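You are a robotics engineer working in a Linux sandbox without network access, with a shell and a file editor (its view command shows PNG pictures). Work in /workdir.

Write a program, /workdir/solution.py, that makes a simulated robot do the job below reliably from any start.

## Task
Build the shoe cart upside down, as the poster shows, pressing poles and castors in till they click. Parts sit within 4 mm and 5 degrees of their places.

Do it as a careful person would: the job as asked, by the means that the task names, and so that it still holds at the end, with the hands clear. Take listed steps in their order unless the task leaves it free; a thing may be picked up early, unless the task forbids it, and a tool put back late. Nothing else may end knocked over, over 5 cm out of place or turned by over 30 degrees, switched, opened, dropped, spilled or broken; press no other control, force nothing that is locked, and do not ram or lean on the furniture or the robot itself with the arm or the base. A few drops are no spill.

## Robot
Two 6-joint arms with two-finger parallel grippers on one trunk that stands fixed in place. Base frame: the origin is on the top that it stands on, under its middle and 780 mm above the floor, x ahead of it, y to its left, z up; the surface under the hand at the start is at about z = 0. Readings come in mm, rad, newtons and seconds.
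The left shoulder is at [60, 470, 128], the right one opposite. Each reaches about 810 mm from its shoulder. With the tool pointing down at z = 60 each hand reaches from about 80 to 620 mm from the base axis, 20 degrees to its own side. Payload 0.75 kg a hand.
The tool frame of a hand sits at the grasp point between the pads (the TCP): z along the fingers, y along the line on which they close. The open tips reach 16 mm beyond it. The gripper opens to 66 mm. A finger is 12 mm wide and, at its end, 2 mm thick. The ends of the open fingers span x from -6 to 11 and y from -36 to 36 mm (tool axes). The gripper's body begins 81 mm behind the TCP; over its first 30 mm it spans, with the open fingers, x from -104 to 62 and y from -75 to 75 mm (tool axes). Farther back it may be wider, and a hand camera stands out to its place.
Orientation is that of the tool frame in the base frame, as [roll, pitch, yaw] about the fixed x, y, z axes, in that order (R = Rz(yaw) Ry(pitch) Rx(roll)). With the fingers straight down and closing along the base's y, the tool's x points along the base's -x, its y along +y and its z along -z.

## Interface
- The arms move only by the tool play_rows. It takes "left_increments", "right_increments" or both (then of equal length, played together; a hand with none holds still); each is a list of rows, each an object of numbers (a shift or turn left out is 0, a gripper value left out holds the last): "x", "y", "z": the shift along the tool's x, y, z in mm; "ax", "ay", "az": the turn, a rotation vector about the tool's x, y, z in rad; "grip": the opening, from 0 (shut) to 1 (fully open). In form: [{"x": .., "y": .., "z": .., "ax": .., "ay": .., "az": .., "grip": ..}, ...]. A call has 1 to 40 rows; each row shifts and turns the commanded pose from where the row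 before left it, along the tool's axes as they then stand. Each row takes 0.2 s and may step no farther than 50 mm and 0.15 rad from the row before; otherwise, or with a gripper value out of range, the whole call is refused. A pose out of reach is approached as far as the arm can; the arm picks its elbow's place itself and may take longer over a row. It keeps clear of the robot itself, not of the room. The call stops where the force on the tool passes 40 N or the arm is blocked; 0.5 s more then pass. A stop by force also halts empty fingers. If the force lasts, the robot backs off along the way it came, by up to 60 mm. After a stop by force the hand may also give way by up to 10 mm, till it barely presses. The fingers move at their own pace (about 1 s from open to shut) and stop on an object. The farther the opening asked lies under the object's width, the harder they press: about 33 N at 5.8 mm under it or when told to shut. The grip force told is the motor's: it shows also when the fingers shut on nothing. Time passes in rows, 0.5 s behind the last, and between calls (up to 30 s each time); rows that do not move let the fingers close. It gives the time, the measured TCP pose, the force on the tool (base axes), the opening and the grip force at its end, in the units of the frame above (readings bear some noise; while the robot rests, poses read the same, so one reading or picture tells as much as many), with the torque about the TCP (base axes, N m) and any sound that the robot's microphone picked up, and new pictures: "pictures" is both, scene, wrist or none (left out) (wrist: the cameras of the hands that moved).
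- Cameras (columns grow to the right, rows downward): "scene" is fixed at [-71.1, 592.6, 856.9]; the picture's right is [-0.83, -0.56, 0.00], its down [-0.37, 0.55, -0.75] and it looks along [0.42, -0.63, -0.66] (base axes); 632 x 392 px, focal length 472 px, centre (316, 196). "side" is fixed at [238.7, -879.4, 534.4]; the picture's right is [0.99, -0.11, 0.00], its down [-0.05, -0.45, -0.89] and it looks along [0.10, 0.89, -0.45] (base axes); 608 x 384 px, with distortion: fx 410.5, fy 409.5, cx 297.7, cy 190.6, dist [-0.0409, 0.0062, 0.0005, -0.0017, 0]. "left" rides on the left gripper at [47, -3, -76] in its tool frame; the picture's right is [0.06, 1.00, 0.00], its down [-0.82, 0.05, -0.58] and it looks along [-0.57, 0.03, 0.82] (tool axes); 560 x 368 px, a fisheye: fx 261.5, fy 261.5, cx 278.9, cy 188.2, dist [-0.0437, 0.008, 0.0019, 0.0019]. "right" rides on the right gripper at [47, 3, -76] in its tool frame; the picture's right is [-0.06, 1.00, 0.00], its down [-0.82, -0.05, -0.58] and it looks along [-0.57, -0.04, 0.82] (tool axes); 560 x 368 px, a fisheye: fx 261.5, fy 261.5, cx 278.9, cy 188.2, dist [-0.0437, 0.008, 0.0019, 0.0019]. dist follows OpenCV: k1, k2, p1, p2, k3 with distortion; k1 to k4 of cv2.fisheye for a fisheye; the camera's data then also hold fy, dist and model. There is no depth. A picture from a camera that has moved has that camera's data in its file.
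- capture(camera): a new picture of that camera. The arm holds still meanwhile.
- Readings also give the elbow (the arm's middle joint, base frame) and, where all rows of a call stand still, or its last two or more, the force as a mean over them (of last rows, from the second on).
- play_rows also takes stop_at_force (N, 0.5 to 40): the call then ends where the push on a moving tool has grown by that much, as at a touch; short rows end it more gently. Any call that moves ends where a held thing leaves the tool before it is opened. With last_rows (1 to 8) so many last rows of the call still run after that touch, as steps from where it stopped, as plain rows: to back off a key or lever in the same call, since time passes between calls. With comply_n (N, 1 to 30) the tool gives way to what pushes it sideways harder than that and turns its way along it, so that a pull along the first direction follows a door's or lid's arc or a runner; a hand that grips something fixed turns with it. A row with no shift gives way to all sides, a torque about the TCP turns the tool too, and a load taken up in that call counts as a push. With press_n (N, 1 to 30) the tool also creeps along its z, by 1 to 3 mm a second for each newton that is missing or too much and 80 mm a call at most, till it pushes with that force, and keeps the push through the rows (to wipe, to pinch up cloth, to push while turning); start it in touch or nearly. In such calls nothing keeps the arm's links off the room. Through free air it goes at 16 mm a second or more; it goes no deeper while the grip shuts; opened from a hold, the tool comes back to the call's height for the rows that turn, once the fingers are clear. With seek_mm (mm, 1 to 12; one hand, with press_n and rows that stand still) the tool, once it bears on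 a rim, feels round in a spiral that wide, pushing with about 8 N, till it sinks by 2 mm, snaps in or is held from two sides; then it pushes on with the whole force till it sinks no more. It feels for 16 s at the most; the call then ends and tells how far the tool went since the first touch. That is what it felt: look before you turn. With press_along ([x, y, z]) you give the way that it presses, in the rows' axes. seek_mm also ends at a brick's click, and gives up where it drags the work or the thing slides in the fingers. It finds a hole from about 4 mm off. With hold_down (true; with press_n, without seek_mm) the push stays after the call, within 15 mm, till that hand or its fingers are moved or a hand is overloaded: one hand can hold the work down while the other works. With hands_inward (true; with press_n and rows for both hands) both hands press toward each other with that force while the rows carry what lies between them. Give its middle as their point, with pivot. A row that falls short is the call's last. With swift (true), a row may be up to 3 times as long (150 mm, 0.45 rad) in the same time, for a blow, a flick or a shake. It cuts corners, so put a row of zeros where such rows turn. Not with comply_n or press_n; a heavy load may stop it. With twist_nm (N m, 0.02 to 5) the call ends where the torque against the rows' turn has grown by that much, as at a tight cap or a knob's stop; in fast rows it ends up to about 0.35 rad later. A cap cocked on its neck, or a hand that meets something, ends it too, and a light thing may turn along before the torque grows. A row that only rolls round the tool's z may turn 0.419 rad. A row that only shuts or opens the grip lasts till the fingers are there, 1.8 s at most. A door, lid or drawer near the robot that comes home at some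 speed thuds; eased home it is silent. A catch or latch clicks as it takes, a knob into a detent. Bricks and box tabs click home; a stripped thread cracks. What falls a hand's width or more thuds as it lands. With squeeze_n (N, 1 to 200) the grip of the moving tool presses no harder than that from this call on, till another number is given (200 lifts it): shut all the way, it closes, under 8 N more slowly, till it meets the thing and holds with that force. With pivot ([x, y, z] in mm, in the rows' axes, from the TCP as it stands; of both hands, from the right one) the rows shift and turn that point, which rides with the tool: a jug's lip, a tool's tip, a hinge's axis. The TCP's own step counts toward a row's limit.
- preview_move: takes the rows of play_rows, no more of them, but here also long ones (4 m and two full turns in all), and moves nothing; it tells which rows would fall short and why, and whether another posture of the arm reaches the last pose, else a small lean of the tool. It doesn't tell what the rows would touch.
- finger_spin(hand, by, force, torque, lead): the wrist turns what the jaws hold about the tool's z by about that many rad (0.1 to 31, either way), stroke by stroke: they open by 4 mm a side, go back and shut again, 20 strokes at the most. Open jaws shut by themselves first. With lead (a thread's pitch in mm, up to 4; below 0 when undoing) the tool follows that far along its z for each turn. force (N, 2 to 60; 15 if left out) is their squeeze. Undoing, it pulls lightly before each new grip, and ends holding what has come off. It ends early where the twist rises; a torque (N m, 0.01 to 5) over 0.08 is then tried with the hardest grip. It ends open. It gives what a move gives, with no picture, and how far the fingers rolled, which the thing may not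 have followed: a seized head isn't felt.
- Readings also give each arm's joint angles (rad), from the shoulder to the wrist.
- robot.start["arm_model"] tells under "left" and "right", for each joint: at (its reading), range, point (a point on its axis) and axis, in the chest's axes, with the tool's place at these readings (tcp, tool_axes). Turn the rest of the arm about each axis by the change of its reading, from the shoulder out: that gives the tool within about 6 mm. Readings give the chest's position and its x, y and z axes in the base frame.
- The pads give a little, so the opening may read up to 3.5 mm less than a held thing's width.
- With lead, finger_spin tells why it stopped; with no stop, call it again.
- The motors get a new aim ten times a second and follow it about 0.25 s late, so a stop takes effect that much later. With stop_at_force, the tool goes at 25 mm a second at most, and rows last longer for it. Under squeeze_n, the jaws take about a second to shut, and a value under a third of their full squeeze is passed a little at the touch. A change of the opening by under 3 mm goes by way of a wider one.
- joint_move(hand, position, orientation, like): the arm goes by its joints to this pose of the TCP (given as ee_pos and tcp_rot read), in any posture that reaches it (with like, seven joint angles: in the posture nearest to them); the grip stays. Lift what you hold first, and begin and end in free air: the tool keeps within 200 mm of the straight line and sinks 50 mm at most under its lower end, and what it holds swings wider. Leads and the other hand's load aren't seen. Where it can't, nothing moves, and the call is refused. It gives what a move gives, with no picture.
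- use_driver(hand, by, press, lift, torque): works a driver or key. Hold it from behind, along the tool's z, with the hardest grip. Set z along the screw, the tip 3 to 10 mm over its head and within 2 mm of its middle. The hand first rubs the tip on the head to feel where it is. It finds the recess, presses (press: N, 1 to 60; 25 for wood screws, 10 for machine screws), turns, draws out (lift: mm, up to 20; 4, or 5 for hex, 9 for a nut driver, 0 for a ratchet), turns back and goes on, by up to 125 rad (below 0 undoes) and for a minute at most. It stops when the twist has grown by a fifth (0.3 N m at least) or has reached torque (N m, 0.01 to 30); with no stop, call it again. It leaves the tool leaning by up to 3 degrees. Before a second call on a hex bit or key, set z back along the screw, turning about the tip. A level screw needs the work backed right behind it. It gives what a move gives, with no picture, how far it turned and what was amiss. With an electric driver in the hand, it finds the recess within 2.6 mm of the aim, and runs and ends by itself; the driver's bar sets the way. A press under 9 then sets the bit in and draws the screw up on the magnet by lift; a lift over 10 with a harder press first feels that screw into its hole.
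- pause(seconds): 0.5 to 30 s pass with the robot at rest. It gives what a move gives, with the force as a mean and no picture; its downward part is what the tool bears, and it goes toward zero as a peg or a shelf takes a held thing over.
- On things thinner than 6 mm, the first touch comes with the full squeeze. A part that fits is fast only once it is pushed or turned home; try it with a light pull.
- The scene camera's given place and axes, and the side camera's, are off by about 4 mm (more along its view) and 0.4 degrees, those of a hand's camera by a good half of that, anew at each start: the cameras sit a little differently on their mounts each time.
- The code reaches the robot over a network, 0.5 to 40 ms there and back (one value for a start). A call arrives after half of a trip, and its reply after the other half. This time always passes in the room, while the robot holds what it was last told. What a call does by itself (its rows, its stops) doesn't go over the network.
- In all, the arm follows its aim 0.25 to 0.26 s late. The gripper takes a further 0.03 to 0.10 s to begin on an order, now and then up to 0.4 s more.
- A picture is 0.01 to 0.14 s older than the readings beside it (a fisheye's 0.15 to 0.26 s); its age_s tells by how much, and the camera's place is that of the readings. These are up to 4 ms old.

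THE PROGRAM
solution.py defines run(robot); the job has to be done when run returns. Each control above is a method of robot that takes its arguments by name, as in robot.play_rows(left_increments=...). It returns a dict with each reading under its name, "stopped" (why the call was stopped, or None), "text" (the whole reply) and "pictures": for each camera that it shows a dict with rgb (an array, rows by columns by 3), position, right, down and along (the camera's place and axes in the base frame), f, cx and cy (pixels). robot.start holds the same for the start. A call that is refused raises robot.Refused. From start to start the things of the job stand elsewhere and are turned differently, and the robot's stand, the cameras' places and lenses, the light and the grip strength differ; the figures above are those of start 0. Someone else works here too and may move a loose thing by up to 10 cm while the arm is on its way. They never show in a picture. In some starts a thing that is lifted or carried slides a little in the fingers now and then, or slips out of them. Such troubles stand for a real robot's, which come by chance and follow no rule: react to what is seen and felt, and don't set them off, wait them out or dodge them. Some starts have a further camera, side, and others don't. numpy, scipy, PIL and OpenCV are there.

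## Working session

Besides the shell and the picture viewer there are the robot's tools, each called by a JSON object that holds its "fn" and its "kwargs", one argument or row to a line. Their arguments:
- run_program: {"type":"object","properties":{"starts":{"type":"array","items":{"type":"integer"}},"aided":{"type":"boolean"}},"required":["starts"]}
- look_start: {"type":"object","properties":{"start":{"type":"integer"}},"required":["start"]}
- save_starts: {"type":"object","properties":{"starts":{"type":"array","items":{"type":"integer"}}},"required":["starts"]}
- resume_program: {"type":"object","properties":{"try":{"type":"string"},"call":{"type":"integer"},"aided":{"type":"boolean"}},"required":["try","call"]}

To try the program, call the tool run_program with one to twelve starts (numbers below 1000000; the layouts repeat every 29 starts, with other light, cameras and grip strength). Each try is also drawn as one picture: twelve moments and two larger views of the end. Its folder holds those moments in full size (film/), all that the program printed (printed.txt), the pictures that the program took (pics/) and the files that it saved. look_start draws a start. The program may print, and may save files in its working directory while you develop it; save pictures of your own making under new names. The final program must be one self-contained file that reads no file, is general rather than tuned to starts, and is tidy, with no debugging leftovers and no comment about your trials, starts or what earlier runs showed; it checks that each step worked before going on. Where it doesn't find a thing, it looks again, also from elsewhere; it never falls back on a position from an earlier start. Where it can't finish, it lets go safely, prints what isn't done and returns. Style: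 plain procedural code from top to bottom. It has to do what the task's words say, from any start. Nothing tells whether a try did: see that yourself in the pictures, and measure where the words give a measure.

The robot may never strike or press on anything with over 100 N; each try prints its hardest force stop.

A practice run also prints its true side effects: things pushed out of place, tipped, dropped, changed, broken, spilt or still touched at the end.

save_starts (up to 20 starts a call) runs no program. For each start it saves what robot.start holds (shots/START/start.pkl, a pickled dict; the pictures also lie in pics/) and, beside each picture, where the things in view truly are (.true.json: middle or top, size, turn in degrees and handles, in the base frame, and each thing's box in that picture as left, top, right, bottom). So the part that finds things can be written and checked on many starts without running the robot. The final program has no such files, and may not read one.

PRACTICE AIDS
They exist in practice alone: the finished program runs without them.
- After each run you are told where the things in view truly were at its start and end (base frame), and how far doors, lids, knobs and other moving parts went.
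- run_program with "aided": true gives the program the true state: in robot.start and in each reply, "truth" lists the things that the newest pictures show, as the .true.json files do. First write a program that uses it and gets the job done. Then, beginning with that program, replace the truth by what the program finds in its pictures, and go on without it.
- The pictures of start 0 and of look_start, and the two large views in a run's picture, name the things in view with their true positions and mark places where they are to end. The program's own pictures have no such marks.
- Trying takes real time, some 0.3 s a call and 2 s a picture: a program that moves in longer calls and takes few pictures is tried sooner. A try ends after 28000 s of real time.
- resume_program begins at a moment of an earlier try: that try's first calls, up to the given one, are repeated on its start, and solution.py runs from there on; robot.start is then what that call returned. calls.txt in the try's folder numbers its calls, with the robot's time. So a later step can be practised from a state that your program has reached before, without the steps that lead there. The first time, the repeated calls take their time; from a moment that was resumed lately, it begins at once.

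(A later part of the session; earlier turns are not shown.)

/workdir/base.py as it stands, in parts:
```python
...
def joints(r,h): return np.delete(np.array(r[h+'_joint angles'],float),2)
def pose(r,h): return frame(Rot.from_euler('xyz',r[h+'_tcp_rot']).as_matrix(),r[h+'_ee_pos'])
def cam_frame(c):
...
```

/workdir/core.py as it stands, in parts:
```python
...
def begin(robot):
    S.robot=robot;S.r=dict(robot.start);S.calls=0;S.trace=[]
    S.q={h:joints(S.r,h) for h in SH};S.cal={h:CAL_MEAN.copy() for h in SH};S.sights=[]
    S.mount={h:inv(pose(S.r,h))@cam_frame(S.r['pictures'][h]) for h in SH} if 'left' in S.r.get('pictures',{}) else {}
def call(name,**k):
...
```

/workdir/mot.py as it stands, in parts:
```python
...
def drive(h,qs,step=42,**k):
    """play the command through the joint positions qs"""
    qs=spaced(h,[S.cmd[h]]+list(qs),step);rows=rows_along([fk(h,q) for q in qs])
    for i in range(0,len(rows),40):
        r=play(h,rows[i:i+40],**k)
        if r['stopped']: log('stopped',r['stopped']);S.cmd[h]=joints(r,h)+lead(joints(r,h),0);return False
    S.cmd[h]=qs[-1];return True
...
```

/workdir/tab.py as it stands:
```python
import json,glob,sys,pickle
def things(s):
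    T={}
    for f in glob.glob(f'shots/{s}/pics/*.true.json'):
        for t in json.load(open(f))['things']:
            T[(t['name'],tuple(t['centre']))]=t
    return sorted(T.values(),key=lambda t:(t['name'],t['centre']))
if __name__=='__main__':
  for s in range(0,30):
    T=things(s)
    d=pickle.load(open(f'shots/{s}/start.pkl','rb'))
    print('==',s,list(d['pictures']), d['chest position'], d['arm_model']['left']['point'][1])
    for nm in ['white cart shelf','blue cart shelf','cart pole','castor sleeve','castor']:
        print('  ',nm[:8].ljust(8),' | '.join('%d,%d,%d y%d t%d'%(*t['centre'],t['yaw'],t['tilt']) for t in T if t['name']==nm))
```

View /workdir/v/a.png

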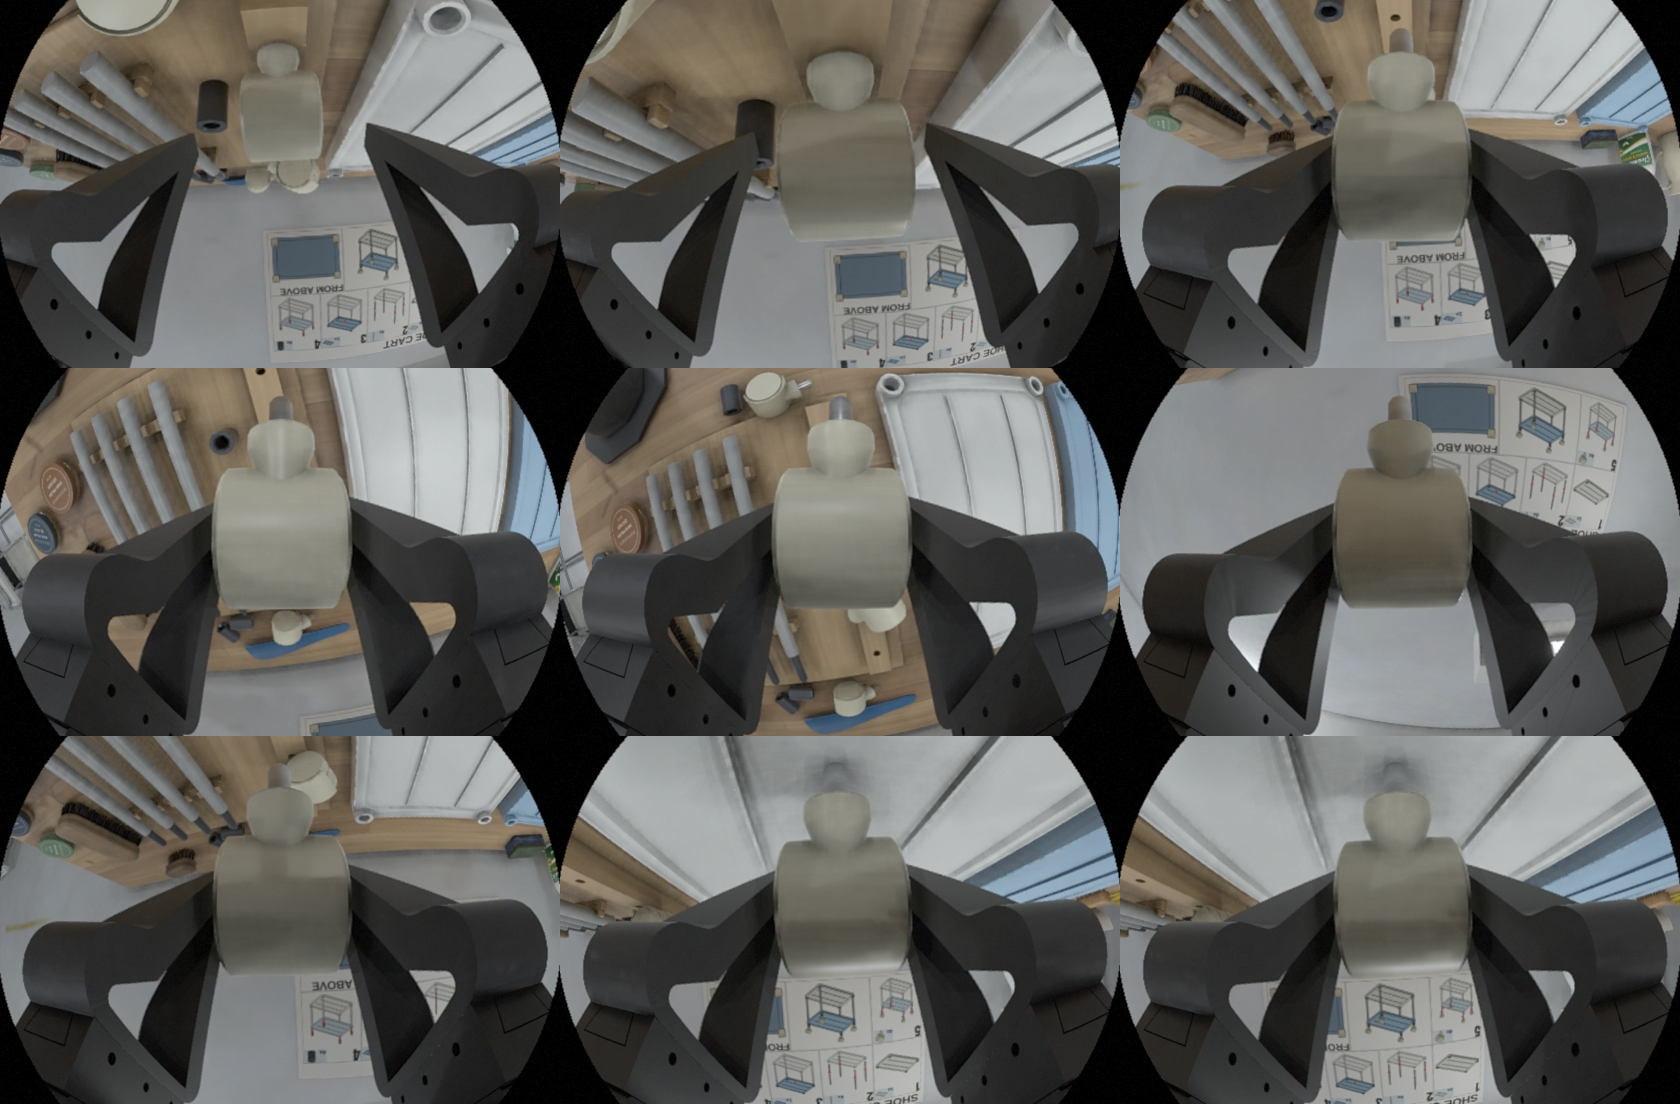

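```bash
mkdir -p /workdir/src; cd /workdir/src
cat > 10_geometry.py <<'E'
"""Builds the shoe cart upside down: four poles into the white shelf, the blue shelf onto the
poles, then a sleeve and a castor at each corner.

Everything is located by fitting shape models to the edges in the pictures. The same fits
calibrate the arms, and guide each part onto its seat while the free hand's camera watches.
Lengths are in mm, angles in rad, and poses are 4x4 matrices (or stacks of them).
"""
from functools import lru_cache
from types import SimpleNamespace as Record

import cv2
import numpy as np
from numpy.linalg import inv, norm
from scipy.optimize import least_squares
from scipy.spatial import ConvexHull
from scipy.spatial.transform import Rotation

DEG = np.pi / 180
S = Record()  # all that is known of the robot and the parts; filled in by begin()


class Trouble(Exception):
    """A step did not work out."""


# ---------------------------------------------------------------- geometry

def unit(v):
    return v / np.maximum(norm(v, axis=-1, keepdims=True), 1e-12)


def grid(*axes):
    """All combinations of the given values, one to a row."""
    return np.stack(np.meshgrid(*axes, indexing="ij"), -1).reshape(-1, len(axes)).astype(float)


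def steps(first, last, step):
    return np.arange(first, last + step / 2, step)


def frame(rotation, position):
    T = np.zeros(np.broadcast_shapes(np.shape(rotation)[:-2], np.shape(position)[:-1]) + (4, 4))
    T[..., :3, :3], T[..., :3, 3], T[..., 3, 3] = rotation, position, 1
    return T


def at(position):
    return frame(np.eye(3), position)


def shift(x=0, y=0, z=0):
    return at(np.stack(np.broadcast_arrays(x, y, z), -1))


def turn(axis, angle):
    i, j = (axis + 1) % 3, (axis + 2) % 3
    T = np.zeros(np.shape(angle) + (4, 4))
    T[..., axis, axis] = T[..., 3, 3] = 1
    T[..., i, i] = T[..., j, j] = np.cos(angle)
    T[..., j, i], T[..., i, j] = np.sin(angle), -np.sin(angle)
    return T


def rx(angle):
    return turn(0, angle)


def ry(angle):
    return turn(1, angle)


def rz(angle):
    return turn(2, angle)


def twist(x):
    """The pose for a shift and a rotation vector."""
    x = np.array(x, float)
    return frame(Rotation.from_rotvec(x[..., 3:]).as_matrix(), x[..., :3])


def untwist(T):
    return np.concatenate([T[..., :3, 3], Rotation.from_matrix(T[..., :3, :3]).as_rotvec()], -1)


def apply(T, points):
    return np.asarray(points, float) @ np.swapaxes(T[..., :3, :3], -1, -2) + T[..., None, :3, 3]


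def heading(T):
    return np.arctan2(T[1, 0], T[0, 0])


def raised(T, height):
    return shift(z=height) @ T


def backed(T, length):
    return T @ shift(z=-length)


def between(A, B, share):
    """Poses on the straight way from A to B."""
    x = untwist(inv(A) @ B)
    return A @ twist(np.multiply.outer(share, x))


E
cat > 20_shapes.py <<'E'
# ---------------------------------------------------------------- shapes

def block(x, y, z, corner=0):
    """A box over the given ranges, its upright edges rounded: its middle, half sizes, radius."""
    low, high = np.array([x, y, z], float).T
    return at((low + high) / 2), (high - low) / 2 - [corner, corner, 0], corner


def rod(radius, z, x=0, y=0):
    return block((x - radius, x + radius), (y - radius, y + radius), z, radius)


def moved(T, one):
    return (T @ one[0],) + one[1:]


def ring(radius, z, x=0, y=0, angles=steps(0, 345, 15) * DEG):
    return np.c_[x + radius * np.cos(angles), y + radius * np.sin(angles), np.full(len(angles), z)]


def hull(*points, creased=True):
    """A convex solid: its face planes, and its edges as two ends and two face normals each."""
    points = np.vstack(points)
    convex = ConvexHull(points)
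    face, k = np.nonzero(convex.neighbors > np.arange(len(convex.neighbors))[:, None])
    normals = convex.equations[:, :3]
    edges = np.stack([points[convex.simplices[face, (k + 1) % 3]],
                      points[convex.simplices[face, (k + 2) % 3]],
                      normals[face], normals[convex.neighbors[face, k]]], 1)
    bend = (edges[:, 2] * edges[:, 3]).sum(1)
    middle = points.mean(0)
    return Record(points=points, planes=np.unique(convex.equations.round(5), axis=0),
                  edges=edges[bend < .9999], crease=creased & (bend[bend < .9999] < .6),
                  middle=middle, radius=norm(points - middle, axis=1).max())


def block_hull(one, creased=True):
    T, half, corner = one
    rims = [ring(corner, z, x, y) for x, y, z in grid(*zip(-half, half))]
    return hull(apply(T, np.unique(np.vstack(rims), axis=0)), creased=creased)


def block_balls(one):
    """Balls (x, y, z, radius) that fill a block."""
    T, half, corner = one
    half = half + [corner, corner, 0]
    radius = half.min()
    counts = np.ceil(2 * (half - radius) / max(1.4 * radius, 9)).astype(int) + 1
    centres = grid(*[np.linspace(-a, a, n) for a, n in zip(half - radius, counts)])
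    return np.c_[apply(T, centres), np.full(len(centres), radius)]


def loop(points, normal):
    """A closed line drawn on a face."""
    return np.stack([points, np.roll(points, -1, 0), np.broadcast_to(normal, points.shape)], 1)


def shape(blocks, solids=None, lines=(), step=3):
    """Blocks and balls serve to keep clear of a thing, solids and lines to recognise it."""
    return Record(blocks=blocks, balls=np.vstack([block_balls(b) for b in blocks]), step=step,
                  solids=[block_hull(b) for b in blocks] if solids is None else solids,
                  lines=np.vstack([np.zeros((0, 3, 3)), *lines]))


def shelf_shape(bore):
    slab = block((-180, 180), (-115, 115), (0, 24.2), 13)
    bosses = [rod(13.4, (24.2, SHELF_TOP), x, y) for x, y in SOCKETS]
    return shape([slab] + bosses, [block_hull(slab, False)] + [block_hull(b) for b in bosses],
                 [loop(ring(bore, 33, x, y), (0, 0, 1)) for x, y in SOCKETS], 5)


def pole_shape():
    tube, tip = rod(8, (0, 260)), rod(5.5, (260, 308))
    point = hull(ring(5.5, 260), ring(5.5, 302), ring(3.5, 308))
    return shape([tube, tip], [block_hull(tube), point], step=4)


def sleeve_shape():
    bores = [loop(ring(6, 0), (0, 0, -1)), loop(ring(6, 34), (0, 0, 1))]
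    return shape([rod(11, (0, 34))], lines=bores, step=2.5)


def castor_shape():
    wheels, boss, stem = rod(21, (-17.3, 17.3)), rod(10.5, (15, 33)), rod(4.5, (0, 15))
    arc = steps(82, 280, 11) * DEG
    hood = hull(*[apply(AXLE, ring(23.5, z, angles=arc)) for z in (-17.3, 17.3)], creased=False)
    solids = [block_hull(moved(AXLE, wheels)), hood, block_hull(boss), block_hull(stem)]
    return shape([moved(AXLE, rod(22.5, (-17.3, 17.3))), boss, stem], solids, step=2.5)


@lru_cache(None)
def finger_shape(gap):
    """Both fingers in the tool frame, at an opening of so many whole mm."""
    pieces = [((-3, 9.5), (0, 4), (9, 17)), ((-6, 12.5), (0, 8), (-2, 9)),
              ((-10, 16), (0, 13), (-18, -2)), ((-15, 21), (0, 21), (-38, -18)),
              ((-19, 26), (4, 30), (-81, -38))]
    blade = np.array([(8.4, 0, 17), (-1.5, 0, 17), (8.4, 1.5, 17), (-1.5, 1.5, 17), (21, 6, -38),
                      (21, 21, -38), (-19, 6.5, -57), (-19, 22, -57), (10, 6, -60)])
    knuckle = np.vstack([ring(12, y, 14, -48)[:, [0, 2, 1]] for y in (7.5, 30)])
    root = grid((-19, 23), (7, 28), (-57, -75))
    blocks = [block(x, sorted(side * (np.array(y) + gap / 2)), z)
              for side in (1, -1) for x, y, z in pieces]
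    solids = [hull((points + [0, gap / 2, 0]) * [1, side, 1], creased=False)
              for points in (blade, knuckle, root) for side in (1, -1)]
    return shape(blocks, solids)


# A part's frame has z up as the part is fitted, and its origin at the part's lower end.
SOCKETS = np.array([(166.2, 101.3), (166.2, -101.3), (-166.2, 101.3), (-166.2, -101.3)])
SHELF_TOP = 34
AXLE = shift(12, 0, 47) @ rx(90 * DEG)  # the frame of a castor's wheels, z along the axle
SHAPES = {"white shelf": shelf_shape(8.3), "blue shelf": shelf_shape(6.4), "pole": pole_shape(),
          "sleeve": sleeve_shape(), "castor": castor_shape()}

PALM = shape([block((-25, 25), (-76, 76), (-117, -81)), block((28, 64), (-12, 12), (-102, -76)),
              block((-42, 20), (-22, 22), (-152, -117)), block((-122, -40), (-22, 22), (-152, -98)),
              rod(42, (-240, -150))])
FOREARM = shape([rod(34, (0, 270)), rod(45, (-40, 110))])
UPPER_ARM = shape([rod(48, (190, 330))])
ARM_BASE = shape([rod(105, (-128, -105)), rod(70, (-105, 45))])
MAST = shape([rod(55, (0, 105)), moved(shift(10, 0, 85) @ ry(-19 * DEG), rod(25, (0, 700)))])
RACK = shape([block((-175, 167), (-80, 190), (-28, -20)), block((-165, 165), (145, 173), (-20, 0))]
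             + [block((x - 6, x + 6), (-74, 74), (-20, -3)) for x in (-112, 67)])

# The table, the wall, the lamp over the table and the corner in which the tall things stand.
ROOM = [block((-300, 900), (-1200, 1200), (-100, 0)), block((745, 900), (-1200, 1200), (0, 1200)),
        block((560, 750), (-200, 600), (600, 1200)), block((555, 750), (405, 1200), (0, 280))]
CLUTTER = [block((-300, 900), (-1200, 1200), (-100, 45))]  # low things may lie anywhere


E
cat > 30_arm.py <<'E'
# ---------------------------------------------------------------- the arms' kinematics

OTHER = {"left": "right", "right": "left"}
SENSE = {"left": -1, "right": 1}
SHOULDER = {"left": shift(60, 470, 128), "right": shift(60, -470, 128)}
UPPER_LENGTH, FOREARM_LENGTH, HAND_LENGTH, ELBOW_OFFSET = 305.94, 300, 199.7, .1974
# The ranges used keep the elbow bent, and the wrist on one side of its singularity.
LOW = np.array([-1.6, -1.5, .48, -2.95, .3, -2.95])
HIGH = np.array([2.4, 1.15, 2.8, 2.95, 2.12, 2.95])
REST = np.array([-.1, -.55, 1.75, 0, 1.75, 0])
BACKLASH = np.array([.25, .14, .13, .22, .15, .5]) * DEG
STIFFNESS = np.array([100, 200, 400, 72, 125, 30])  # N m / rad

# An arm's errors: six joint offsets, the sag of shoulder and elbow, the tool's shift and tilt,
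# and the base's shift and tilt.
ERROR_MEAN = np.r_[np.zeros(6), -.004, -.01, np.zeros(10)]
ERROR_SPREAD = np.array([.02, .008, .008, .04, .04, .04, .01, .01,
                         1.5, 1.5, 3, .003, .003, 4, 4, 3, .003, .003])


def links(hand, q):
    """The frames of the upper arm, the forearm and the tool, for joints as they are read."""
    q, sense = np.moveaxis(q, -1, 0), SENSE[hand]
    upper = SHOULDER[hand] @ rz(sense * q[0]) @ ry(q[1] + ELBOW_OFFSET)
    fore = upper @ shift(z=UPPER_LENGTH) @ ry(q[2] - ELBOW_OFFSET)
    wrist = fore @ shift(z=FOREARM_LENGTH) @ rz(sense * q[3]) @ ry(q[4]) @ rz(sense * q[5])
    return upper, fore, wrist @ shift(z=HAND_LENGTH)


def read_pose(hand, q):
    return links(hand, q)[2]


def leverage(q):
    """How strongly the arm's weight turns each joint."""
    q = np.moveaxis(q, -1, 0)
    sin, cos = np.sin(q[1] + q[2]), np.cos(q[1] + q[2])
    elbow = sin + .27 * (sin * np.cos(q[4]) + cos * np.sin(q[4]) * np.cos(q[3]))
    return np.stack([0 * sin, elbow + 1.2 * np.sin(q[1] + ELBOW_OFFSET), elbow,
                     sin * np.sin(q[3]) * np.sin(q[4]),
                     sin * np.cos(q[3]) * np.cos(q[4]) + cos * np.sin(q[4]), 0 * sin], -1)


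def joint_errors(q, errors):
    return errors[:6] + leverage(q) * [0, .5 * errors[6], .4 * errors[7], 0, 0, 0]


def end_errors(hand, errors):
    """How the arm's base and its tool lie off their places."""
    base = SHOULDER[hand] @ twist(np.r_[errors[13:], 0]) @ inv(SHOULDER[hand])
    return base, twist(np.r_[errors[8:13], 0])


def true_pose(hand, q, errors=None):
    errors = S.errors[hand] if errors is None else errors
    base, tip = end_errors(hand, errors)
    return base @ read_pose(hand, q + joint_errors(q, errors)) @ tip


def tool(hand):
    return true_pose(hand, S.q[hand])


def posture(hand, T):
    """The joint readings at which the tool truly is at T, and whether the arm can take them."""
    base, tip = end_errors(hand, S.errors[hand])
    T, sense = inv(base @ SHOULDER[hand]) @ T @ inv(tip), SENSE[hand]
    x, y, z = np.moveaxis(backed(T, HAND_LENGTH)[..., :3, 3], -1, 0)
    a, b, c = UPPER_LENGTH, FOREARM_LENGTH, np.sqrt(x * x + y * y + z * z)
    yaw, lean = np.arctan2(y, x), np.arctan2(np.hypot(x, y), z)
    upper = lean - np.arccos(np.clip((a * a + c * c - b * b) / (2 * a * c), -1, 1))
    fore = lean + np.arccos(np.clip((b * b + c * c - a * a) / (2 * b * c), -1, 1))
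    W = ry(-fore) @ rz(-yaw) @ T
    q = np.stack([sense * yaw, upper - ELBOW_OFFSET, fore - upper + ELBOW_OFFSET,
                  sense * np.arctan2(W[..., 1, 2], W[..., 0, 2]),
                  np.arccos(np.clip(W[..., 2, 2], -1, 1)),
                  sense * np.arctan2(W[..., 2, 1], -W[..., 2, 0])], -1)
    q = q - joint_errors(q, S.errors[hand])
    return q, ((q > LOW) & (q < HIGH)).all(-1)


def strain(q):
    """A cost that grows as a posture nears the ends of the joints' ranges."""
    room = np.minimum(q - LOW, HIGH - q) / [.2, .2, .6, .3, .3, .3]
    return (np.clip(1 - room, 0, 1) ** 2).sum(-1)


def jacobian(hand, q):
    """The tool's motion (m) for each joint's turn."""
    poses = read_pose(hand, q + np.vstack([np.zeros(6), 1e-4 * np.eye(6)]))
    return (poses[1:, :3, 3] - poses[0, :3, 3]) * 10


def bend_under(hand, q, force):
    """How far the joints give to a force on the tool."""
    return jacobian(hand, q) @ force / STIFFNESS


def lead(hand, q, way):
    """How far the command has to lie beyond the joints for weight and for friction."""
    lever = leverage(q)
    weight = lever * [0, -14.5, 0, 6, -4.8, 0] + [0, 0, -6.5, 0, 0, 0]
    friction = [3.2, 8, 5.7, 3.2, 4, 4.5] + np.abs(lever) * [0, 7, 2.5, 3, 0, 0]
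    load = WEIGHT[S.held[hand].kind] if S.held[hand] else 0
    return (weight + way * friction) / 1000 + way * BACKLASH + bend_under(hand, q, [0, 0, load])


E
cat > 40_paths.py <<'E'
# ---------------------------------------------------------------- what stands where

WEIGHT = {"blue shelf": 4, "pole": .6, "sleeve": .1, "castor": .3}  # N
MIDDLE = {"white shelf": 17, "blue shelf": 17, "pole": 154, "sleeve": 17, "castor": 40}


def new_part(kind, pose):
    """A part's pose is given in the frame of what it is on: the table, the cart or a hand."""
    part = Record(kind=kind, on="table", pose=pose, corner=None, misses=0)
    S.parts.append(part)
    return part


def place_of(part):
    if part.on == "table":
        return part.pose
    return (S.white.pose if part.on == "cart" else tool(part.on)) @ part.pose


def middle_of(part):
    return (place_of(part) @ shift(z=MIDDLE[part.kind]))[:3, 3]


def body(part):
    return SHAPES[part.kind], place_of(part)


def hand_bodies(T, gap):
    return [(finger_shape(round(gap)), T), (PALM, T)]


def arm_bodies(hand):
    upper, fore, _ = links(hand, S.q[hand])
    return [(UPPER_ARM, upper), (FOREARM, fore)] + hand_bodies(tool(hand), opening(hand))


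def fixtures():
    bodies = [(MAST, np.eye(4))] + [(ARM_BASE, SHOULDER[hand]) for hand in OTHER]
    return bodies + ([(RACK, S.rack)] if S.rack is not None else [])


def blocks_of(bodies):
    return [moved(T, one) for form, T in bodies for one in form.blocks]


def obstacles(hand=None, but=()):
    """The blocks that an arm has to keep clear of; with no hand named, the arms are left out."""
    bodies = fixtures() + (arm_bodies(OTHER[hand]) if hand else [])
    bodies += [body(part) for part in S.parts if all(part is not p for p in but)
               and (part.on not in OTHER or part.on == OTHER.get(hand))]
    return ROOM + blocks_of(bodies)


def clearance(balls, blocks, far=40):
    """For each set of balls, its least distance from the blocks, told up to far."""
    flat = balls.reshape(-1, 4).T.astype(np.float32)
    least = np.full(flat.shape[1], far, np.float32)
    reach = flat[3] + far
    for T, half, corner in blocks:
        extent = np.abs(T[:3, :3]) @ (half + [corner, corner, 0])
        near = np.flatnonzero(np.abs(flat[1] - np.float32(T[1, 3])) - reach < extent[1])
        for k in (2, 0):
            near = near[np.abs(flat[k, near] - T[k, 3]) - reach[near] < extent[k]]
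        if len(near):
            x, y, z = np.abs(T[:3, :3].T @ (flat[:3, near] - T[:3, 3:])) - half[:, None]
            side = np.hypot(x.clip(0), y.clip(0)) + np.maximum(x, y).clip(None, 0) - corner
            distance = np.hypot(side.clip(0), z.clip(0)) + np.maximum(side, z).clip(None, 0)
            least[near] = np.minimum(least[near], distance - flat[3, near])
    return least.reshape(balls.shape[:-1]).min(-1)


def balls_at(form, T, pad=0):
    centres = apply(T, form.balls[:, :3])
    return np.concatenate([centres, 0 * centres[..., :1] + form.balls[:, 3:] + pad], -1)


def arm_clearance(hand, q, gap, blocks, load=None, in_transit=False):
    """The room round an arm at q. Only in transit must fingers and load stay over the clutter."""
    upper, fore, _ = links(hand, q)
    T = true_pose(hand, q)
    bulk = np.concatenate([balls_at(UPPER_ARM, upper, 6), balls_at(FOREARM, fore, 6),
                           balls_at(PALM, T, 6)], -2)
    fine = [balls_at(finger_shape(round(gap)), T)]
    fine += [balls_at(SHAPES[load.kind], T @ load.pose)] if load else []
    if in_transit:
        return clearance(np.concatenate([bulk] + fine, -2), blocks + CLUTTER)
    return np.minimum(clearance(bulk, blocks + CLUTTER),
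                      clearance(np.concatenate(fine, -2), blocks))


# ---------------------------------------------------------------- paths

JOINT_SCALE = np.array([550, 550, 450, 220, 260, 130])  # roughly how far the hand sweeps, mm / rad


def sweep(a, b):
    return norm((a - b) * JOINT_SCALE, axis=-1)


def route(hand, goal, margin):
    """Postures that lead to the goal with the margin kept, or None. Two random trees are grown."""
    blocks, start = obstacles(hand), S.q[hand].copy()

    def room(q):
        return arm_clearance(hand, q, opening(hand), blocks, S.held[hand], True)

    ends = np.array([start, goal])
    room_at_ends = room(ends) - 1.5

    def free_part(a, b):
        """The postures from a toward b that are free, and whether they get there."""
        q = np.linspace(a, b, int(sweep(a, b) / margin) + 2)[1:]
        needed = (room_at_ends + .12 * sweep(q[:, None], ends)).min(1).clip(None, margin)
        count = np.r_[room(q) >= needed, False].argmin()
        return q[:count], count == len(q)

    def grow(tree, target, length):
        k = sweep(np.array([branch[-1] for branch in tree]), target).argmin()
        root = tree[k][-1]
        share = min(1, length / max(sweep(root, target), 1e-6))
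        q, arrived = free_part(root, root + (target - root) * share)
        if len(q):
            tree.append(tree[k] + [q[-1]])
        return len(q) > 0, arrived

    trees, path = ([[start]], [[goal]]), None
    for k in range(900):
        near, far = trees[k % 2], trees[1 - k % 2]
        centre = ends[S.random.integers(2)] if k % 3 else REST
        sample = np.clip(centre + S.random.normal(size=6) * [.4, .4, .4, .8, .6, .8], LOW, HIGH)
        if (k == 0 or grow(near, sample, 220)[0]) and grow(far, near[-1][-1], np.inf)[1]:
            path = trees[0][-1] + trees[1][-1][-2::-1]
            break
    for _ in range(30 if path else 0):
        if len(path) < 3:
            break
        i, j = sorted(S.random.choice(len(path) - 1, 2, replace=False))
        a, b = (path[k] + (path[k + 1] - path[k]) * S.random.random() for k in (i, j))
        if free_part(path[i], path[j + 1])[1]:
            path = path[:i + 1] + path[j + 1:]
        elif free_part(a, b)[1]:
            path = path[:i + 1] + [a, b] + path[j + 1:]
    return path and path[1:]


E
cat > 50_motion.py <<'E'
# ---------------------------------------------------------------- moving the arms

def read_joints(hand):
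    return np.delete(np.array(S.reply[hand + "_joint angles"], float), 2)


def opening(hand):
    return S.reply[hand + "_finger_gap"]


def call(control, **arguments):
    """Use a control of the robot, and keep track of the joints within their backlash."""
    try:
        reply = getattr(S.robot, control)(**arguments)
    except S.robot.Refused as refusal:
        raise Trouble(f"{control} was refused: {refusal}")
    S.reply = {**S.reply, **reply}
    S.clicks += "snap" in reply["text"] or "click" in reply["text"]
    for hand in OTHER:
        q = read_joints(hand)
        S.q[hand] = np.clip(S.q[hand], q - BACKLASH, q + BACKLASH)
    return reply


def take_up(hand):
    """Command the joints to where they are, so that the commanded posture is known."""
    q = read_joints(hand)
    S.command[hand], S.trim[hand] = q + lead(hand, q, 0), np.zeros(6)
    T = read_pose(hand, S.command[hand])
    call("joint_move", hand=hand, position=T[:3, 3].tolist(),
         orientation=Rotation.from_matrix(T[:3, :3]).as_euler("xyz").tolist(),
         like=np.insert(S.command[hand], 2, 0).tolist())


def drive(hand, commands, pace):
    """Lead the command through the given postures, by about pace mm a row."""
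    way = [S.command[hand]]
    for q in commands:
        probe = read_pose(hand, np.linspace(way[-1], q, 9))
        moves = 8 * untwist(inv(probe[:-1]) @ probe[1:])
        count = max(norm(moves[:, :3], axis=1).max() / pace, np.abs(q - way[-1]).max() / .16,
                    norm(moves[:, 3:], axis=1).max() / min(.13, pace / 200))
        way += list(np.linspace(way[-1], q, int(count) + 2)[1:])
    poses = read_pose(hand, np.array(way))
    rows = [dict(zip(("x", "y", "z", "ax", "ay", "az"), row))
            for row in untwist(inv(poses[:-1]) @ poses[1:]).tolist()]
    for first in range(0, len(rows), 40):
        reply = call("play_rows", **{hand + "_increments": rows[first:first + 40]})
        if reply["stopped"]:
            take_up(hand)
            raise Trouble(f"the {hand} arm stopped: {reply['stopped']}")
    S.command[hand] = way[-1]


def follow(hand, path, pace):
    """Take the joints through the postures, leading them by what weight and friction take."""
    commands, last = [], S.q[hand]
    for q in path:
        commands.append(q + lead(hand, q, np.clip((q - last) / .002, -1, 1)) + S.trim[hand])
        last = q
    drive(hand, commands, pace)


def reach(hand, T):
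    q, possible = posture(hand, T)
    if not np.all((q > LOW - .1) & (q < HIGH + .07)):
        raise Trouble(f"out of the {hand} arm's reach")
    return q


def travel(hand, goal):
    """Go to a posture, round all that is in the way."""
    if sweep(S.q[hand], goal) > 8:
        path = route(hand, goal, S.margin) or route(hand, goal, S.margin / 2)
        if not path:
            raise Trouble(f"no way for the {hand} arm")
        S.trim[hand] = np.zeros(6)
        follow(hand, path, 30 if S.held[hand] else 42)


def glide(hand, T, pace=10):
    """Go straight to a tool pose."""
    start = tool(hand)
    count = int(norm(untwist(inv(start) @ T) * [1, 1, 1, 150, 150, 150]) / pace) + 1
    follow(hand, reach(hand, between(start, T, np.arange(1, count + 1) / count)), 1.5 * pace)


def settle(hand, T, onward, tolerance=.7):
    """Come to rest just at T, each joint arriving the way it will go on toward the pose onward."""
    q = reach(hand, T)
    way = np.where(reach(hand, between(T, onward, 3 / norm((onward - T)[:3, 3]))) > q, 1, -1)
    for _ in range(3):
        follow(hand, [q - way * (2 / JOINT_SCALE + 2 * BACKLASH), q], 8)
        if norm(untwist(inv(T) @ tool(hand)) * [1, 1, 1, 60, 60, 60]) < tolerance:
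            break
        S.trim[hand] = np.clip(S.trim[hand] + .9 * (q - S.q[hand]), -.03, .03)


def set_fingers(hand, gap):
    call("play_rows", **{hand + "_increments": [{"grip": float(np.clip(gap / 66, 0, 1))}]})


def rest(hand):
    travel(hand, REST)


E
cat > 60_vision.py <<'E'
# ---------------------------------------------------------------- pictures

def project(lens, points):
    """Pixels of points that are given in the camera's frame."""
    x, y, z = np.moveaxis(points, -1, 0)
    k = lens.get("dist")
    if lens.get("model") == "fisheye":
        radius = np.hypot(x, y) + 1e-9
        angle = np.arctan2(radius, z)
        scale = angle * np.polyval([*k[::-1], 1], angle * angle) / radius
        u, v = x * scale, y * scale
    else:
        u, v = (np.clip(a / np.maximum(z, 1), -1.3, 1.3) for a in (x, y))
        if k is not None:
            square = u * u + v * v
            scale = np.polyval([k[4], k[1], k[0], 1], square)
            u, v = (u * scale + 2 * k[2] * u * v + k[3] * (square + 2 * u * u),
                    v * scale + 2 * k[3] * u * v + k[2] * (square + 2 * v * v))
    return np.stack([lens["cx"] + lens["f"] * u, lens["cy"] + lens.get("fy", lens["f"]) * v], -1)


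def sample(image, pixels):
    """The image's values between its pixels; 0 outside it."""
    flat = pixels.reshape(-1, 2).astype(np.float32)
    table = np.pad(flat, ((0, 512 - len(flat) % 512), (0, 0))).reshape(-1, 512, 2)
    values = cv2.remap(image, table, None, cv2.INTER_LINEAR).reshape((-1,) + image.shape[2:])
    return values[:len(flat)].reshape(pixels.shape[:-1] + image.shape[2:])


def blur(image, sigma):
    return cv2.GaussianBlur(image, (0, 0), sigma)


def camera_pose(picture):
    u, _, v = np.linalg.svd(np.array([picture[k] for k in ("right", "down", "along")]).T)
    return frame(u @ v, picture["position"])


def silhouette(view, solids, T, grow):
    """Where solids at the camera-frame pose T lie in the picture."""
    mask = np.zeros(view.rgb.shape[:2], np.uint8)
    share = np.linspace(0, 1, 5)[:, None, None]
    for solid in solids:
        points = solid.edges[:, 0] * share + solid.edges[:, 1] * (1 - share)
        pixels = project(view.lens, apply(T, points.reshape(-1, 3)))
        cv2.fillConvexPoly(mask, cv2.convexHull(pixels.round().astype(np.int32)), 1)
    return cv2.dilate(mask, cv2.getStructuringElement(cv2.MORPH_ELLIPSE, (2 * grow + 1,) * 2)) > 0


def make_view(camera, picture, fingers_masked=True):
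    """A picture made ready for fitting, with the camera's pose and the arms that may hide things."""
    rgb = blur(picture["rgb"].astype(np.float32), .7)
    red, green, blue = np.moveaxis(rgb, -1, 0)
    hues = blur(np.dstack([2 * (red - blue), 3 * green - 1.5 * (red + blue)]), .7)
    view = Record(camera=camera, lens=picture, rgb=rgb, features=np.dstack([rgb.mean(2), hues]),
                  level=blur(rgb.mean(2), 4) + 25, usable=np.zeros(red.shape, np.float32),
                  pose=camera_pose(picture), spread=np.array([4, 4, 6, .007, .007, .007]),
                  arms=[b for hand in OTHER if hand != camera for b in arm_bodies(hand)])
    view.usable[3:-3, 3:-3] = 1
    if camera in OTHER:
        view.q, view.pose = S.q[camera].copy(), tool(camera) @ S.mount[camera]
        view.spread = np.array([2, 2, 2, .008, .008, .008])
        rows, columns = np.indices(red.shape)
        view.usable[np.hypot(columns - picture["cx"], rows - picture["cy"]) > 272] = 0
        fingers = finger_shape(round(opening(camera))).solids[0 if fingers_masked else 2:]
        view.usable[silhouette(view, fingers, inv(S.mount[camera]), 4 if fingers_masked else 12)] = 0
    dx, dy = (cv2.Sobel(view.features, -1, *d) / 8 / view.level[..., None] for d in ((1, 0), (0, 1)))
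    xx, xy, yy = (blur((a * b).sum(2), 1.2) * view.usable for a, b in ((dx, dx), (dx, dy), (dy, dy)))
    view.grain = np.dstack([xx - yy, 2 * xy]) / (xx + yy + .03 ** 2)[..., None]
    return view


def take(*cameras):
    """New views, taken once the arms have come to rest."""
    call("pause", seconds=.5)
    return [make_view(c, call("capture", camera=c)["pictures"][c]) for c in cameras]


# ---------------------------------------------------------------- fitting shapes to edges

def hidden(bodies, eye, points):
    """Which of the points have one of the bodies between them and the eye."""
    result = np.zeros(len(points), bool)
    length = norm(points - eye, axis=1)
    rays = (points - eye) / length[:, None]
    for form, T in bodies:
        origin, local = (eye - T[:3, 3]) @ T[:3, :3], rays @ T[:3, :3]
        for solid in form.solids:
            middle = solid.middle - origin
            near = np.flatnonzero(middle @ middle - (local @ middle) ** 2 < solid.radius ** 2)
            if len(near):
                slope = local[near] @ solid.planes[:, :3].T + 1e-9
                depth = -(solid.planes[:, :3] @ origin + solid.planes[:, 3] + .15) / slope
                enter = np.where(slope < 0, depth, 0).max(1)
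                leave = np.where(slope > 0, depth, np.inf).min(1)
                result[near] |= (enter < leave) & (enter < length[near] - 1)
    return result


def contour(form, eye):
    """Points on the shape's edges that face the eye, with their direction and length."""
    pieces = [form.lines[(unit(eye - form.lines[:, 0]) * form.lines[:, 2]).sum(1) > .12, :2]]
    for solid in form.solids:
        one, two = (((eye - solid.edges[:, 0]) * solid.edges[:, k]).sum(1) > 0 for k in (2, 3))
        pieces.append(solid.edges[(one != two) | (one & two & solid.crease), :2])
    a, b = np.vstack(pieces).transpose(1, 0, 2)
    count = np.maximum(1, np.round(norm(b - a, axis=1) / form.step)).astype(int)
    k = np.repeat(np.arange(len(a)), count)
    along = ((b - a) / count[:, None])[k]
    return a[k] + along * (np.arange(len(k)) - (np.cumsum(count) - count)[k] + .5)[:, None], along


def edges(view, camera, bodies, others):
    """The bodies' edge points that the camera sees: in space, in the picture, normals, weights."""
    eye, points, along = camera[:3, 3], [], []
    for form, T in bodies:
        p, a = contour(form, (eye - T[:3, 3]) @ T[:3, :3])
        points.append(apply(T, p))
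        along.append(a @ T[:3, :3].T)
    points, along = np.vstack(points), np.vstack(along)
    local = apply(inv(camera), points)
    pixels = project(view.lens, local)
    tangent = (project(view.lens, local + .02 * along @ camera[:3, :3]) - pixels) * 50
    seen = (sample(view.usable, pixels) > .9) & (local[:, 2] > 5) & (norm(tangent, axis=1) > .2)
    seen[seen] = ~hidden(bodies + others + view.arms, eye, points[seen])
    return (points[seen], pixels[seen], unit(tangent[seen])[:, ::-1] * [-1, 1],
            np.minimum(norm(tangent[seen], axis=1) / 4, 1))


def nearest_edge(view, pixels, normals, span):
    """How far along each normal the picture has an edge, and how clear that is."""
    offsets = steps(-span - 1.5, span + 1.5, .5)
    line = pixels[:, None] + normals[:, None] * offsets[:, None]
    side = normals[:, None, ::-1] * [1, -1]
    values = sum(sample(view.features, line + k * side) for k in (-1, 0, 1)) / 3
    slope = norm(values[:, 4:] - values[:, :-4], axis=2) / 2
    slope *= (sample(view.usable, line[:, 2:-2]) > .9) / (sample(view.level, pixels)[:, None] + 1e-3)
    before, here, after, offsets = slope[:, :-2], slope[:, 1:-1], slope[:, 2:], offsets[3:-3]
    peak = (here >= before) & (here > after) & (here > .012)
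    best = (peak * here / (here + .08) * np.exp(-1.4 * (offsets / span) ** 2)).argmax(1)
    a, b, c, found = (m[np.arange(len(best)), best] for m in (before, here, after, peak))
    offset = offsets[best] + .25 * (a - c) / np.minimum(a - 2 * b + c, -1e-6)
    return found * offset, found * b / (b + .04)


def thing(parts, pivot, spread, pose=None):
    """Parts that move as one in a fit, about the pivot and by about the spread along its axes."""
    move = np.eye(4) if pose is None else pose @ inv(place_of(parts[0]))
    return Record(parts=parts, pose=pivot, spread=np.array(spread, float),
                  bodies=[(SHAPES[p.kind], inv(pivot) @ move @ place_of(p)) for p in parts])


def placed(item, pose):
    return [(form, pose @ T) for form, T in item.bodies]


def bystanders(things):
    """The bodies that are not being fitted, but may hide those that are."""
    fitted = {id(part) for item in things for part in item.parts}
    return [body(part) for part in S.parts if id(part) not in fitted]


def fit(views, things, spans=(6, 4, 3, 2, 2)):
    """Adjust the cameras and the things together till the things' edges lie on the pictures'.

    Gives the cameras' and the things' new poses, each first part's pose, how much of each thing's
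    outline was found (and, by view, found and expected) and the covariance of the adjustments.
    """
    items, n, others = views + things, len(views), bystanders(things)
    spread = np.array([item.spread for item in items])
    x, prior = np.zeros(spread.size), np.eye(spread.size)
    poses, tally = np.array([item.pose for item in items]), np.zeros((n, len(things), 2))
    for span in spans:
        rows, bodies = [], [placed(item, T) for item, T in zip(things, poses[n:])]
        for i, j in np.ndindex(n, len(things)):
            view, rest_of = views[i], sum(bodies[:j] + bodies[j + 1:], others)
            points, pixels, normals, weight = edges(view, poses[i], bodies[j], rest_of)
            offset, clear = nearest_edge(view, pixels, normals, span)
            tally[i, j] = weight @ (clear * np.exp(-offset ** 2 / 2)), weight.sum()
            local = apply(inv(poses[i]), points)
            nudged = project(view.lens, local[:, None] + .01 * np.eye(3)) - pixels[:, None]
            pull = (nudged * normals[:, None]).sum(2) * 100 @ poses[i, :3, :3].T
            slopes = np.zeros((len(points),) + spread.shape)
            for k, sign in ((i, -1), (n + j, 1)):
                moment = np.cross(points - poses[k, :3, 3], pull)
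                slopes[:, k] = sign * np.c_[pull @ poses[k, :3, :3], moment @ poses[k, :3, :3]]
            rows.append(((slopes * spread).reshape(len(points), x.size), offset, weight * clear))
        slopes, offset, weight = (np.concatenate(column) for column in zip(*rows))
        change = 0 * x
        for scale in np.maximum(span / np.array([1, 2, 3.5, 3.5]), .6):
            trust = weight / ((1 + ((offset - slopes @ change) / scale) ** 2) * (1 + span / 4)) ** 2
            information = slopes.T @ (slopes * trust[:, None]) + prior
            change = np.linalg.solve(information, slopes.T @ (trust * offset) - x)
        x, poses = x + change, poses @ twist(change.reshape(-1, 6) * spread)
    found, expected = tally.sum(0).T
    return Record(cameras=poses[:n], poses=poses[n:], tally=tally, effort=x @ x,
                  places=[T @ item.bodies[0][1] for item, T in zip(things, poses[n:])],
                  scores=found / (expected + 3),
                  covariance=inv(information) * np.outer(spread, spread))


def agreement(views, item, moves, count=150):
    """How well the thing's outline suits the pictures after each of the given small moves."""
    total, weights = np.zeros(len(moves)), 3
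    for view in views:
        bodies, others = placed(item, item.pose), bystanders([item])
        points, _, normals, weight = edges(view, view.pose, bodies, others)
        some = slice(None, None, len(points) // count + 1)
        x, y = normals[some].T
        local = apply((inv(view.pose) @ moves).astype(np.float32), points[some])
        grain = sample(view.grain, project(view.lens, local))
        total += (grain * np.c_[x * x - y * y, 2 * x * y]).sum(2) @ weight[some] * some.step
        weights += weight.sum()
    return total / weights


def about(pivot, offsets):
    """Moves by the given shifts and turns in the pivot's frame."""
    return pivot @ twist(offsets) @ inv(pivot)


def aligned(view, item, span):
    """The view with its camera turned, by up to span, so that it best suits the thing."""
    turns = grid([0], [0], [0], steps(-span, span, .009), steps(-span, span, .009),
                 steps(-span, span, .02))
    moves = about(view.pose, turns[norm(turns, axis=1) <= span])
    best = moves[agreement([view], item, moves, 250).argmax()]
    return Record(**{**vars(view), "pose": inv(best) @ view.pose})


E
```

```text
(no output)
```

```bash
cd /workdir; cat > build.py <<'E'
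import glob
src=''.join(open(f).read() for f in sorted(glob.glob('/workdir/src/[0-9]*.py'))).rstrip()+'\n'
open('/workdir/job.py','w').write(src)
E
cat > off.py <<'E'
"""offline helpers"""
import os;os.environ['OMP_NUM_THREADS']='1'
import build,job,pickle,json,glob,time,tab
from job import *
np.set_printoptions(suppress=True,linewidth=200,precision=2)
def fake(s):
    st=pickle.load(open(f'/workdir/shots/{s}/start.pkl','rb'))
    S.reply=st;S.q={h:read_joints(h) for h in OTHER};S.errors={h:ERROR_MEAN.copy() for h in OTHER};S.parts=[];S.held={h:None for h in OTHER};S.rack=None
    S.random=np.random.default_rng(0);S.margin=16;S.wood={}
    S.mount={h:inv(frame(Rotation.from_euler('xyz',st[h+'_tcp_rot']).as_matrix(),st[h+'_ee_pos']))@camera_pose(st['pictures'][h]) for h in OTHER}
    return st
def picture(v,scale=1,gamma=.7):
    im=((v.lens['rgb']/255.)**gamma*255).astype(np.uint8);return cv2.resize(im,None,fx=scale,fy=scale,interpolation=cv2.INTER_CUBIC)
COLS=[(255,0,0),(0,255,0),(255,0,255),(0,255,255),(255,255,0)]
def draw(v,groups,cam=None,scale=2,others=()):
    im=picture(v,scale)
    for k,b in enumerate(groups):
        for p in edges(v,v.pose if cam is None else cam,b,sum(groups[:k]+groups[k+1:],list(others)))[1]:
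            x,y=((p+.5)*scale-.5).round().astype(int);im[y:y+1+(scale>2),x:x+1+(scale>2)]=COLS[k%5]
    return im
def crop(im,v,p,scale,half,cam=None,size=None):
    x,y=((project(v.lens,apply(inv(v.pose if cam is None else cam),[p])[0])+.5)*scale).astype(int);half=int(half*scale)
    x=int(np.clip(x,0,im.shape[1]));y=int(np.clip(y,0,im.shape[0]))
    im=np.pad(im,((half,half),(half,half),(0,0)))[y:y+2*half,x:x+2*half];return cv2.resize(im,(size,size),interpolation=cv2.INTER_AREA) if size else im
def save(ims,out='/workdir/v/a.png',cols=2):
    h=max(i.shape[0] for i in ims);w=max(i.shape[1] for i in ims);M=np.zeros((h*-(-len(ims)//cols),w*cols,3),np.uint8)
    for k,i in enumerate(ims): M[k//cols*h:k//cols*h+i.shape[0],k%cols*w:k%cols*w+i.shape[1]]=i if i.ndim==3 else i[...,None]
    cv2.imwrite(out,M[...,::-1])
def label(im,t):
    im=np.ascontiguousarray(im);cv2.putText(im,str(t),(3,12),0,.42,(255,255,0),1,cv2.LINE_AA);return im
E
cat > t9.py <<'E'
from off import *
out={}
for s in range(40):
    st=fake(s);T=tab.things(s)
    for cam in ('scene','side'):
        v=make_view(cam,st['pictures'][cam]);L=np.log(v.rgb+8);F=np.dstack([L.mean(2),L[...,0]-L[...,2],L[...,1]-(L[...,0]+L[...,2])/2])
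        def col(P):
            P=np.array(P,float);P=P[~hidden(v.arms,v.pose[:3,3],P)];px=project(v.lens,apply(inv(v.pose),P));px=px[sample(v.usable,px)>.9];return sample(F,px)
        c=col(grid(steps(100,720,20),steps(-600,600,20),[0]));w=np.median(c[c[:,1]>=np.percentile(c[:,1],60)],0)
        out.setdefault((cam,'wood'),[]).append(w)
        for t in T:
            n=t['name'];c=np.array(t['centre'],float)
            if 'shelf' in n: P=c+grid(steps(-140,140,20),steps(-80,80,20),[5])
            elif n=='cart pole': P=c+grid(steps(-120,60,20),[0],[0])
            elif n=='castor sleeve': P=[c]
            elif n=='cart wheel pair': P=[c]
            else: continue
            x=col(P)
            if len(x): out.setdefault((cam,n),[]).append(np.median(x,0)-w)
for k,x in out.items(): print(k,len(x),*np.percentile(x,[3,25,50,75,97],axis=0).T)
E
python t9.py; python -c "
import tab
for t in tab.things(0):
    if 'astor' in t['name'] or 'wheel' in t['name']: print(t)"
```

```text
('scene', 'wood') 40 [4.26 4.34 4.4  4.47 4.56] [0.37 0.43 0.47 0.52 0.58] [0.02 0.04 0.05 0.06 0.08]
('scene', 'blue cart shelf') 40 [0.38 0.54 0.56 0.59 0.63] [-0.88 -0.83 -0.81 -0.78 -0.69] [-0.02 -0.02 -0.01 -0.01 -0.  ]
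('scene', 'cart pole') 160 [-0.35 -0.21  0.11  0.2   0.28] [-0.53 -0.47 -0.43 -0.36 -0.2 ] [-0.04 -0.03 -0.03 -0.02 -0.01]
('scene', 'castor sleeve') 158 [-1.29 -1.01 -0.76 -0.5   0.23] [-0.56 -0.46 -0.31 -0.19 -0.06] [-0.06 -0.05 -0.03 -0.02  0.01]
('scene', 'white cart shelf') 40 [0.46 0.69 0.7  0.72 0.74] [-0.51 -0.5  -0.48 -0.47 -0.46] [-0.03 -0.03 -0.03 -0.03 -0.02]
('side', 'wood') 40 [4.29 4.35 4.41 4.47 4.66] [0.36 0.43 0.48 0.52 0.63] [0.03 0.04 0.05 0.06 0.08]
('side', 'blue cart shelf') 40 [0.4  0.49 0.51 0.52 0.57] [-0.9  -0.87 -0.85 -0.83 -0.7 ] [-0.02 -0.02 -0.01 -0.01  0.  ]
('side', 'cart pole') 160 [-0.33 -0.08  0.08  0.2   0.29] [-0.52 -0.51 -0.49 -0.46 -0.3 ] [-0.04 -0.03 -0.03 -0.03  0.  ]
('side', 'castor sleeve') 160 [-1.28 -1.1  -0.97 -0.77 -0.11] [-0.56 -0.5  -0.44 -0.38 -0.1 ] [-0.08 -0.06 -0.05 -0.04 -0.01]
('side', 'white cart shelf') 40 [0.61 0.69 0.7  0.72 0.75] [-0.53 -0.51 -0.5  -0.48 -0.44] [-0.03 -0.03 -0.03 -0.03 -0.02]
{'name': 'castor', 'centre': [189.0, -200.0, 21.0], 'size': [35.0, 46.0, 47.0], 'yaw': 178.0, 'tilt': 86, 'foot_top_z': [-3.0, 45.0], 'box': [8, 46, 24, 73]}
{'name': 'castor', 'centre': [269.0, -173.0, 35.0], 'size': [35.0, 46.0, 47.0], 'yaw': -90.0, 'tilt': 4, 'foot_top_z': [10.0, 61.0], 'box': [1, 73, 25, 104]}
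{'name': 'castor', 'centre': [442.0, -174.0, 33.0], 'size': [35.0, 46.0, 47.0], 'yaw': 19.0, 'tilt': 45, 'foot_top_z': [1.0, 66.0], 'box': [22, 144, 38, 163]}
{'name': 'castor', 'centre': [591.0, -206.0, 8.0], 'size': [35.0, 46.0, 47.0], 'yaw': 172.0, 'tilt': 52, 'foot_top_z': [-24.0, 40.0]}
{'name': 'castor sleeve', 'centre': [177.0, -271.0, 11.0], 'size': [23.0, 22.0, 34.0], 'yaw': 90.0, 'tilt': 90, 'foot_top_z': [-3.0, 25.0]}
{'name': 'castor sleeve', 'centre': [315.0, -223.0, 25.0], 'size': [23.0, 22.0, 34.0], 'yaw': 162.0, 'tilt': 0, 'foot_top_z': [8.0, 42.0], 'box': [9, 97, 24, 113]}
{'name': 'castor sleeve', 'centre': [576.0, -291.0, 11.0], 'size': [23.0, 22.0, 34.0], 'yaw': 171.0, 'tilt': 90, 'foot_top_z': [-3.0, 25.0]}
{'name': 'castor sleeve', 'centre': [597.0, -322.0, 11.0], 'size': [23.0, 22.0, 34.0], 'yaw': 113.0, 'tilt': 90, 'foot_top_z': [-5.0, 27.0]}
```

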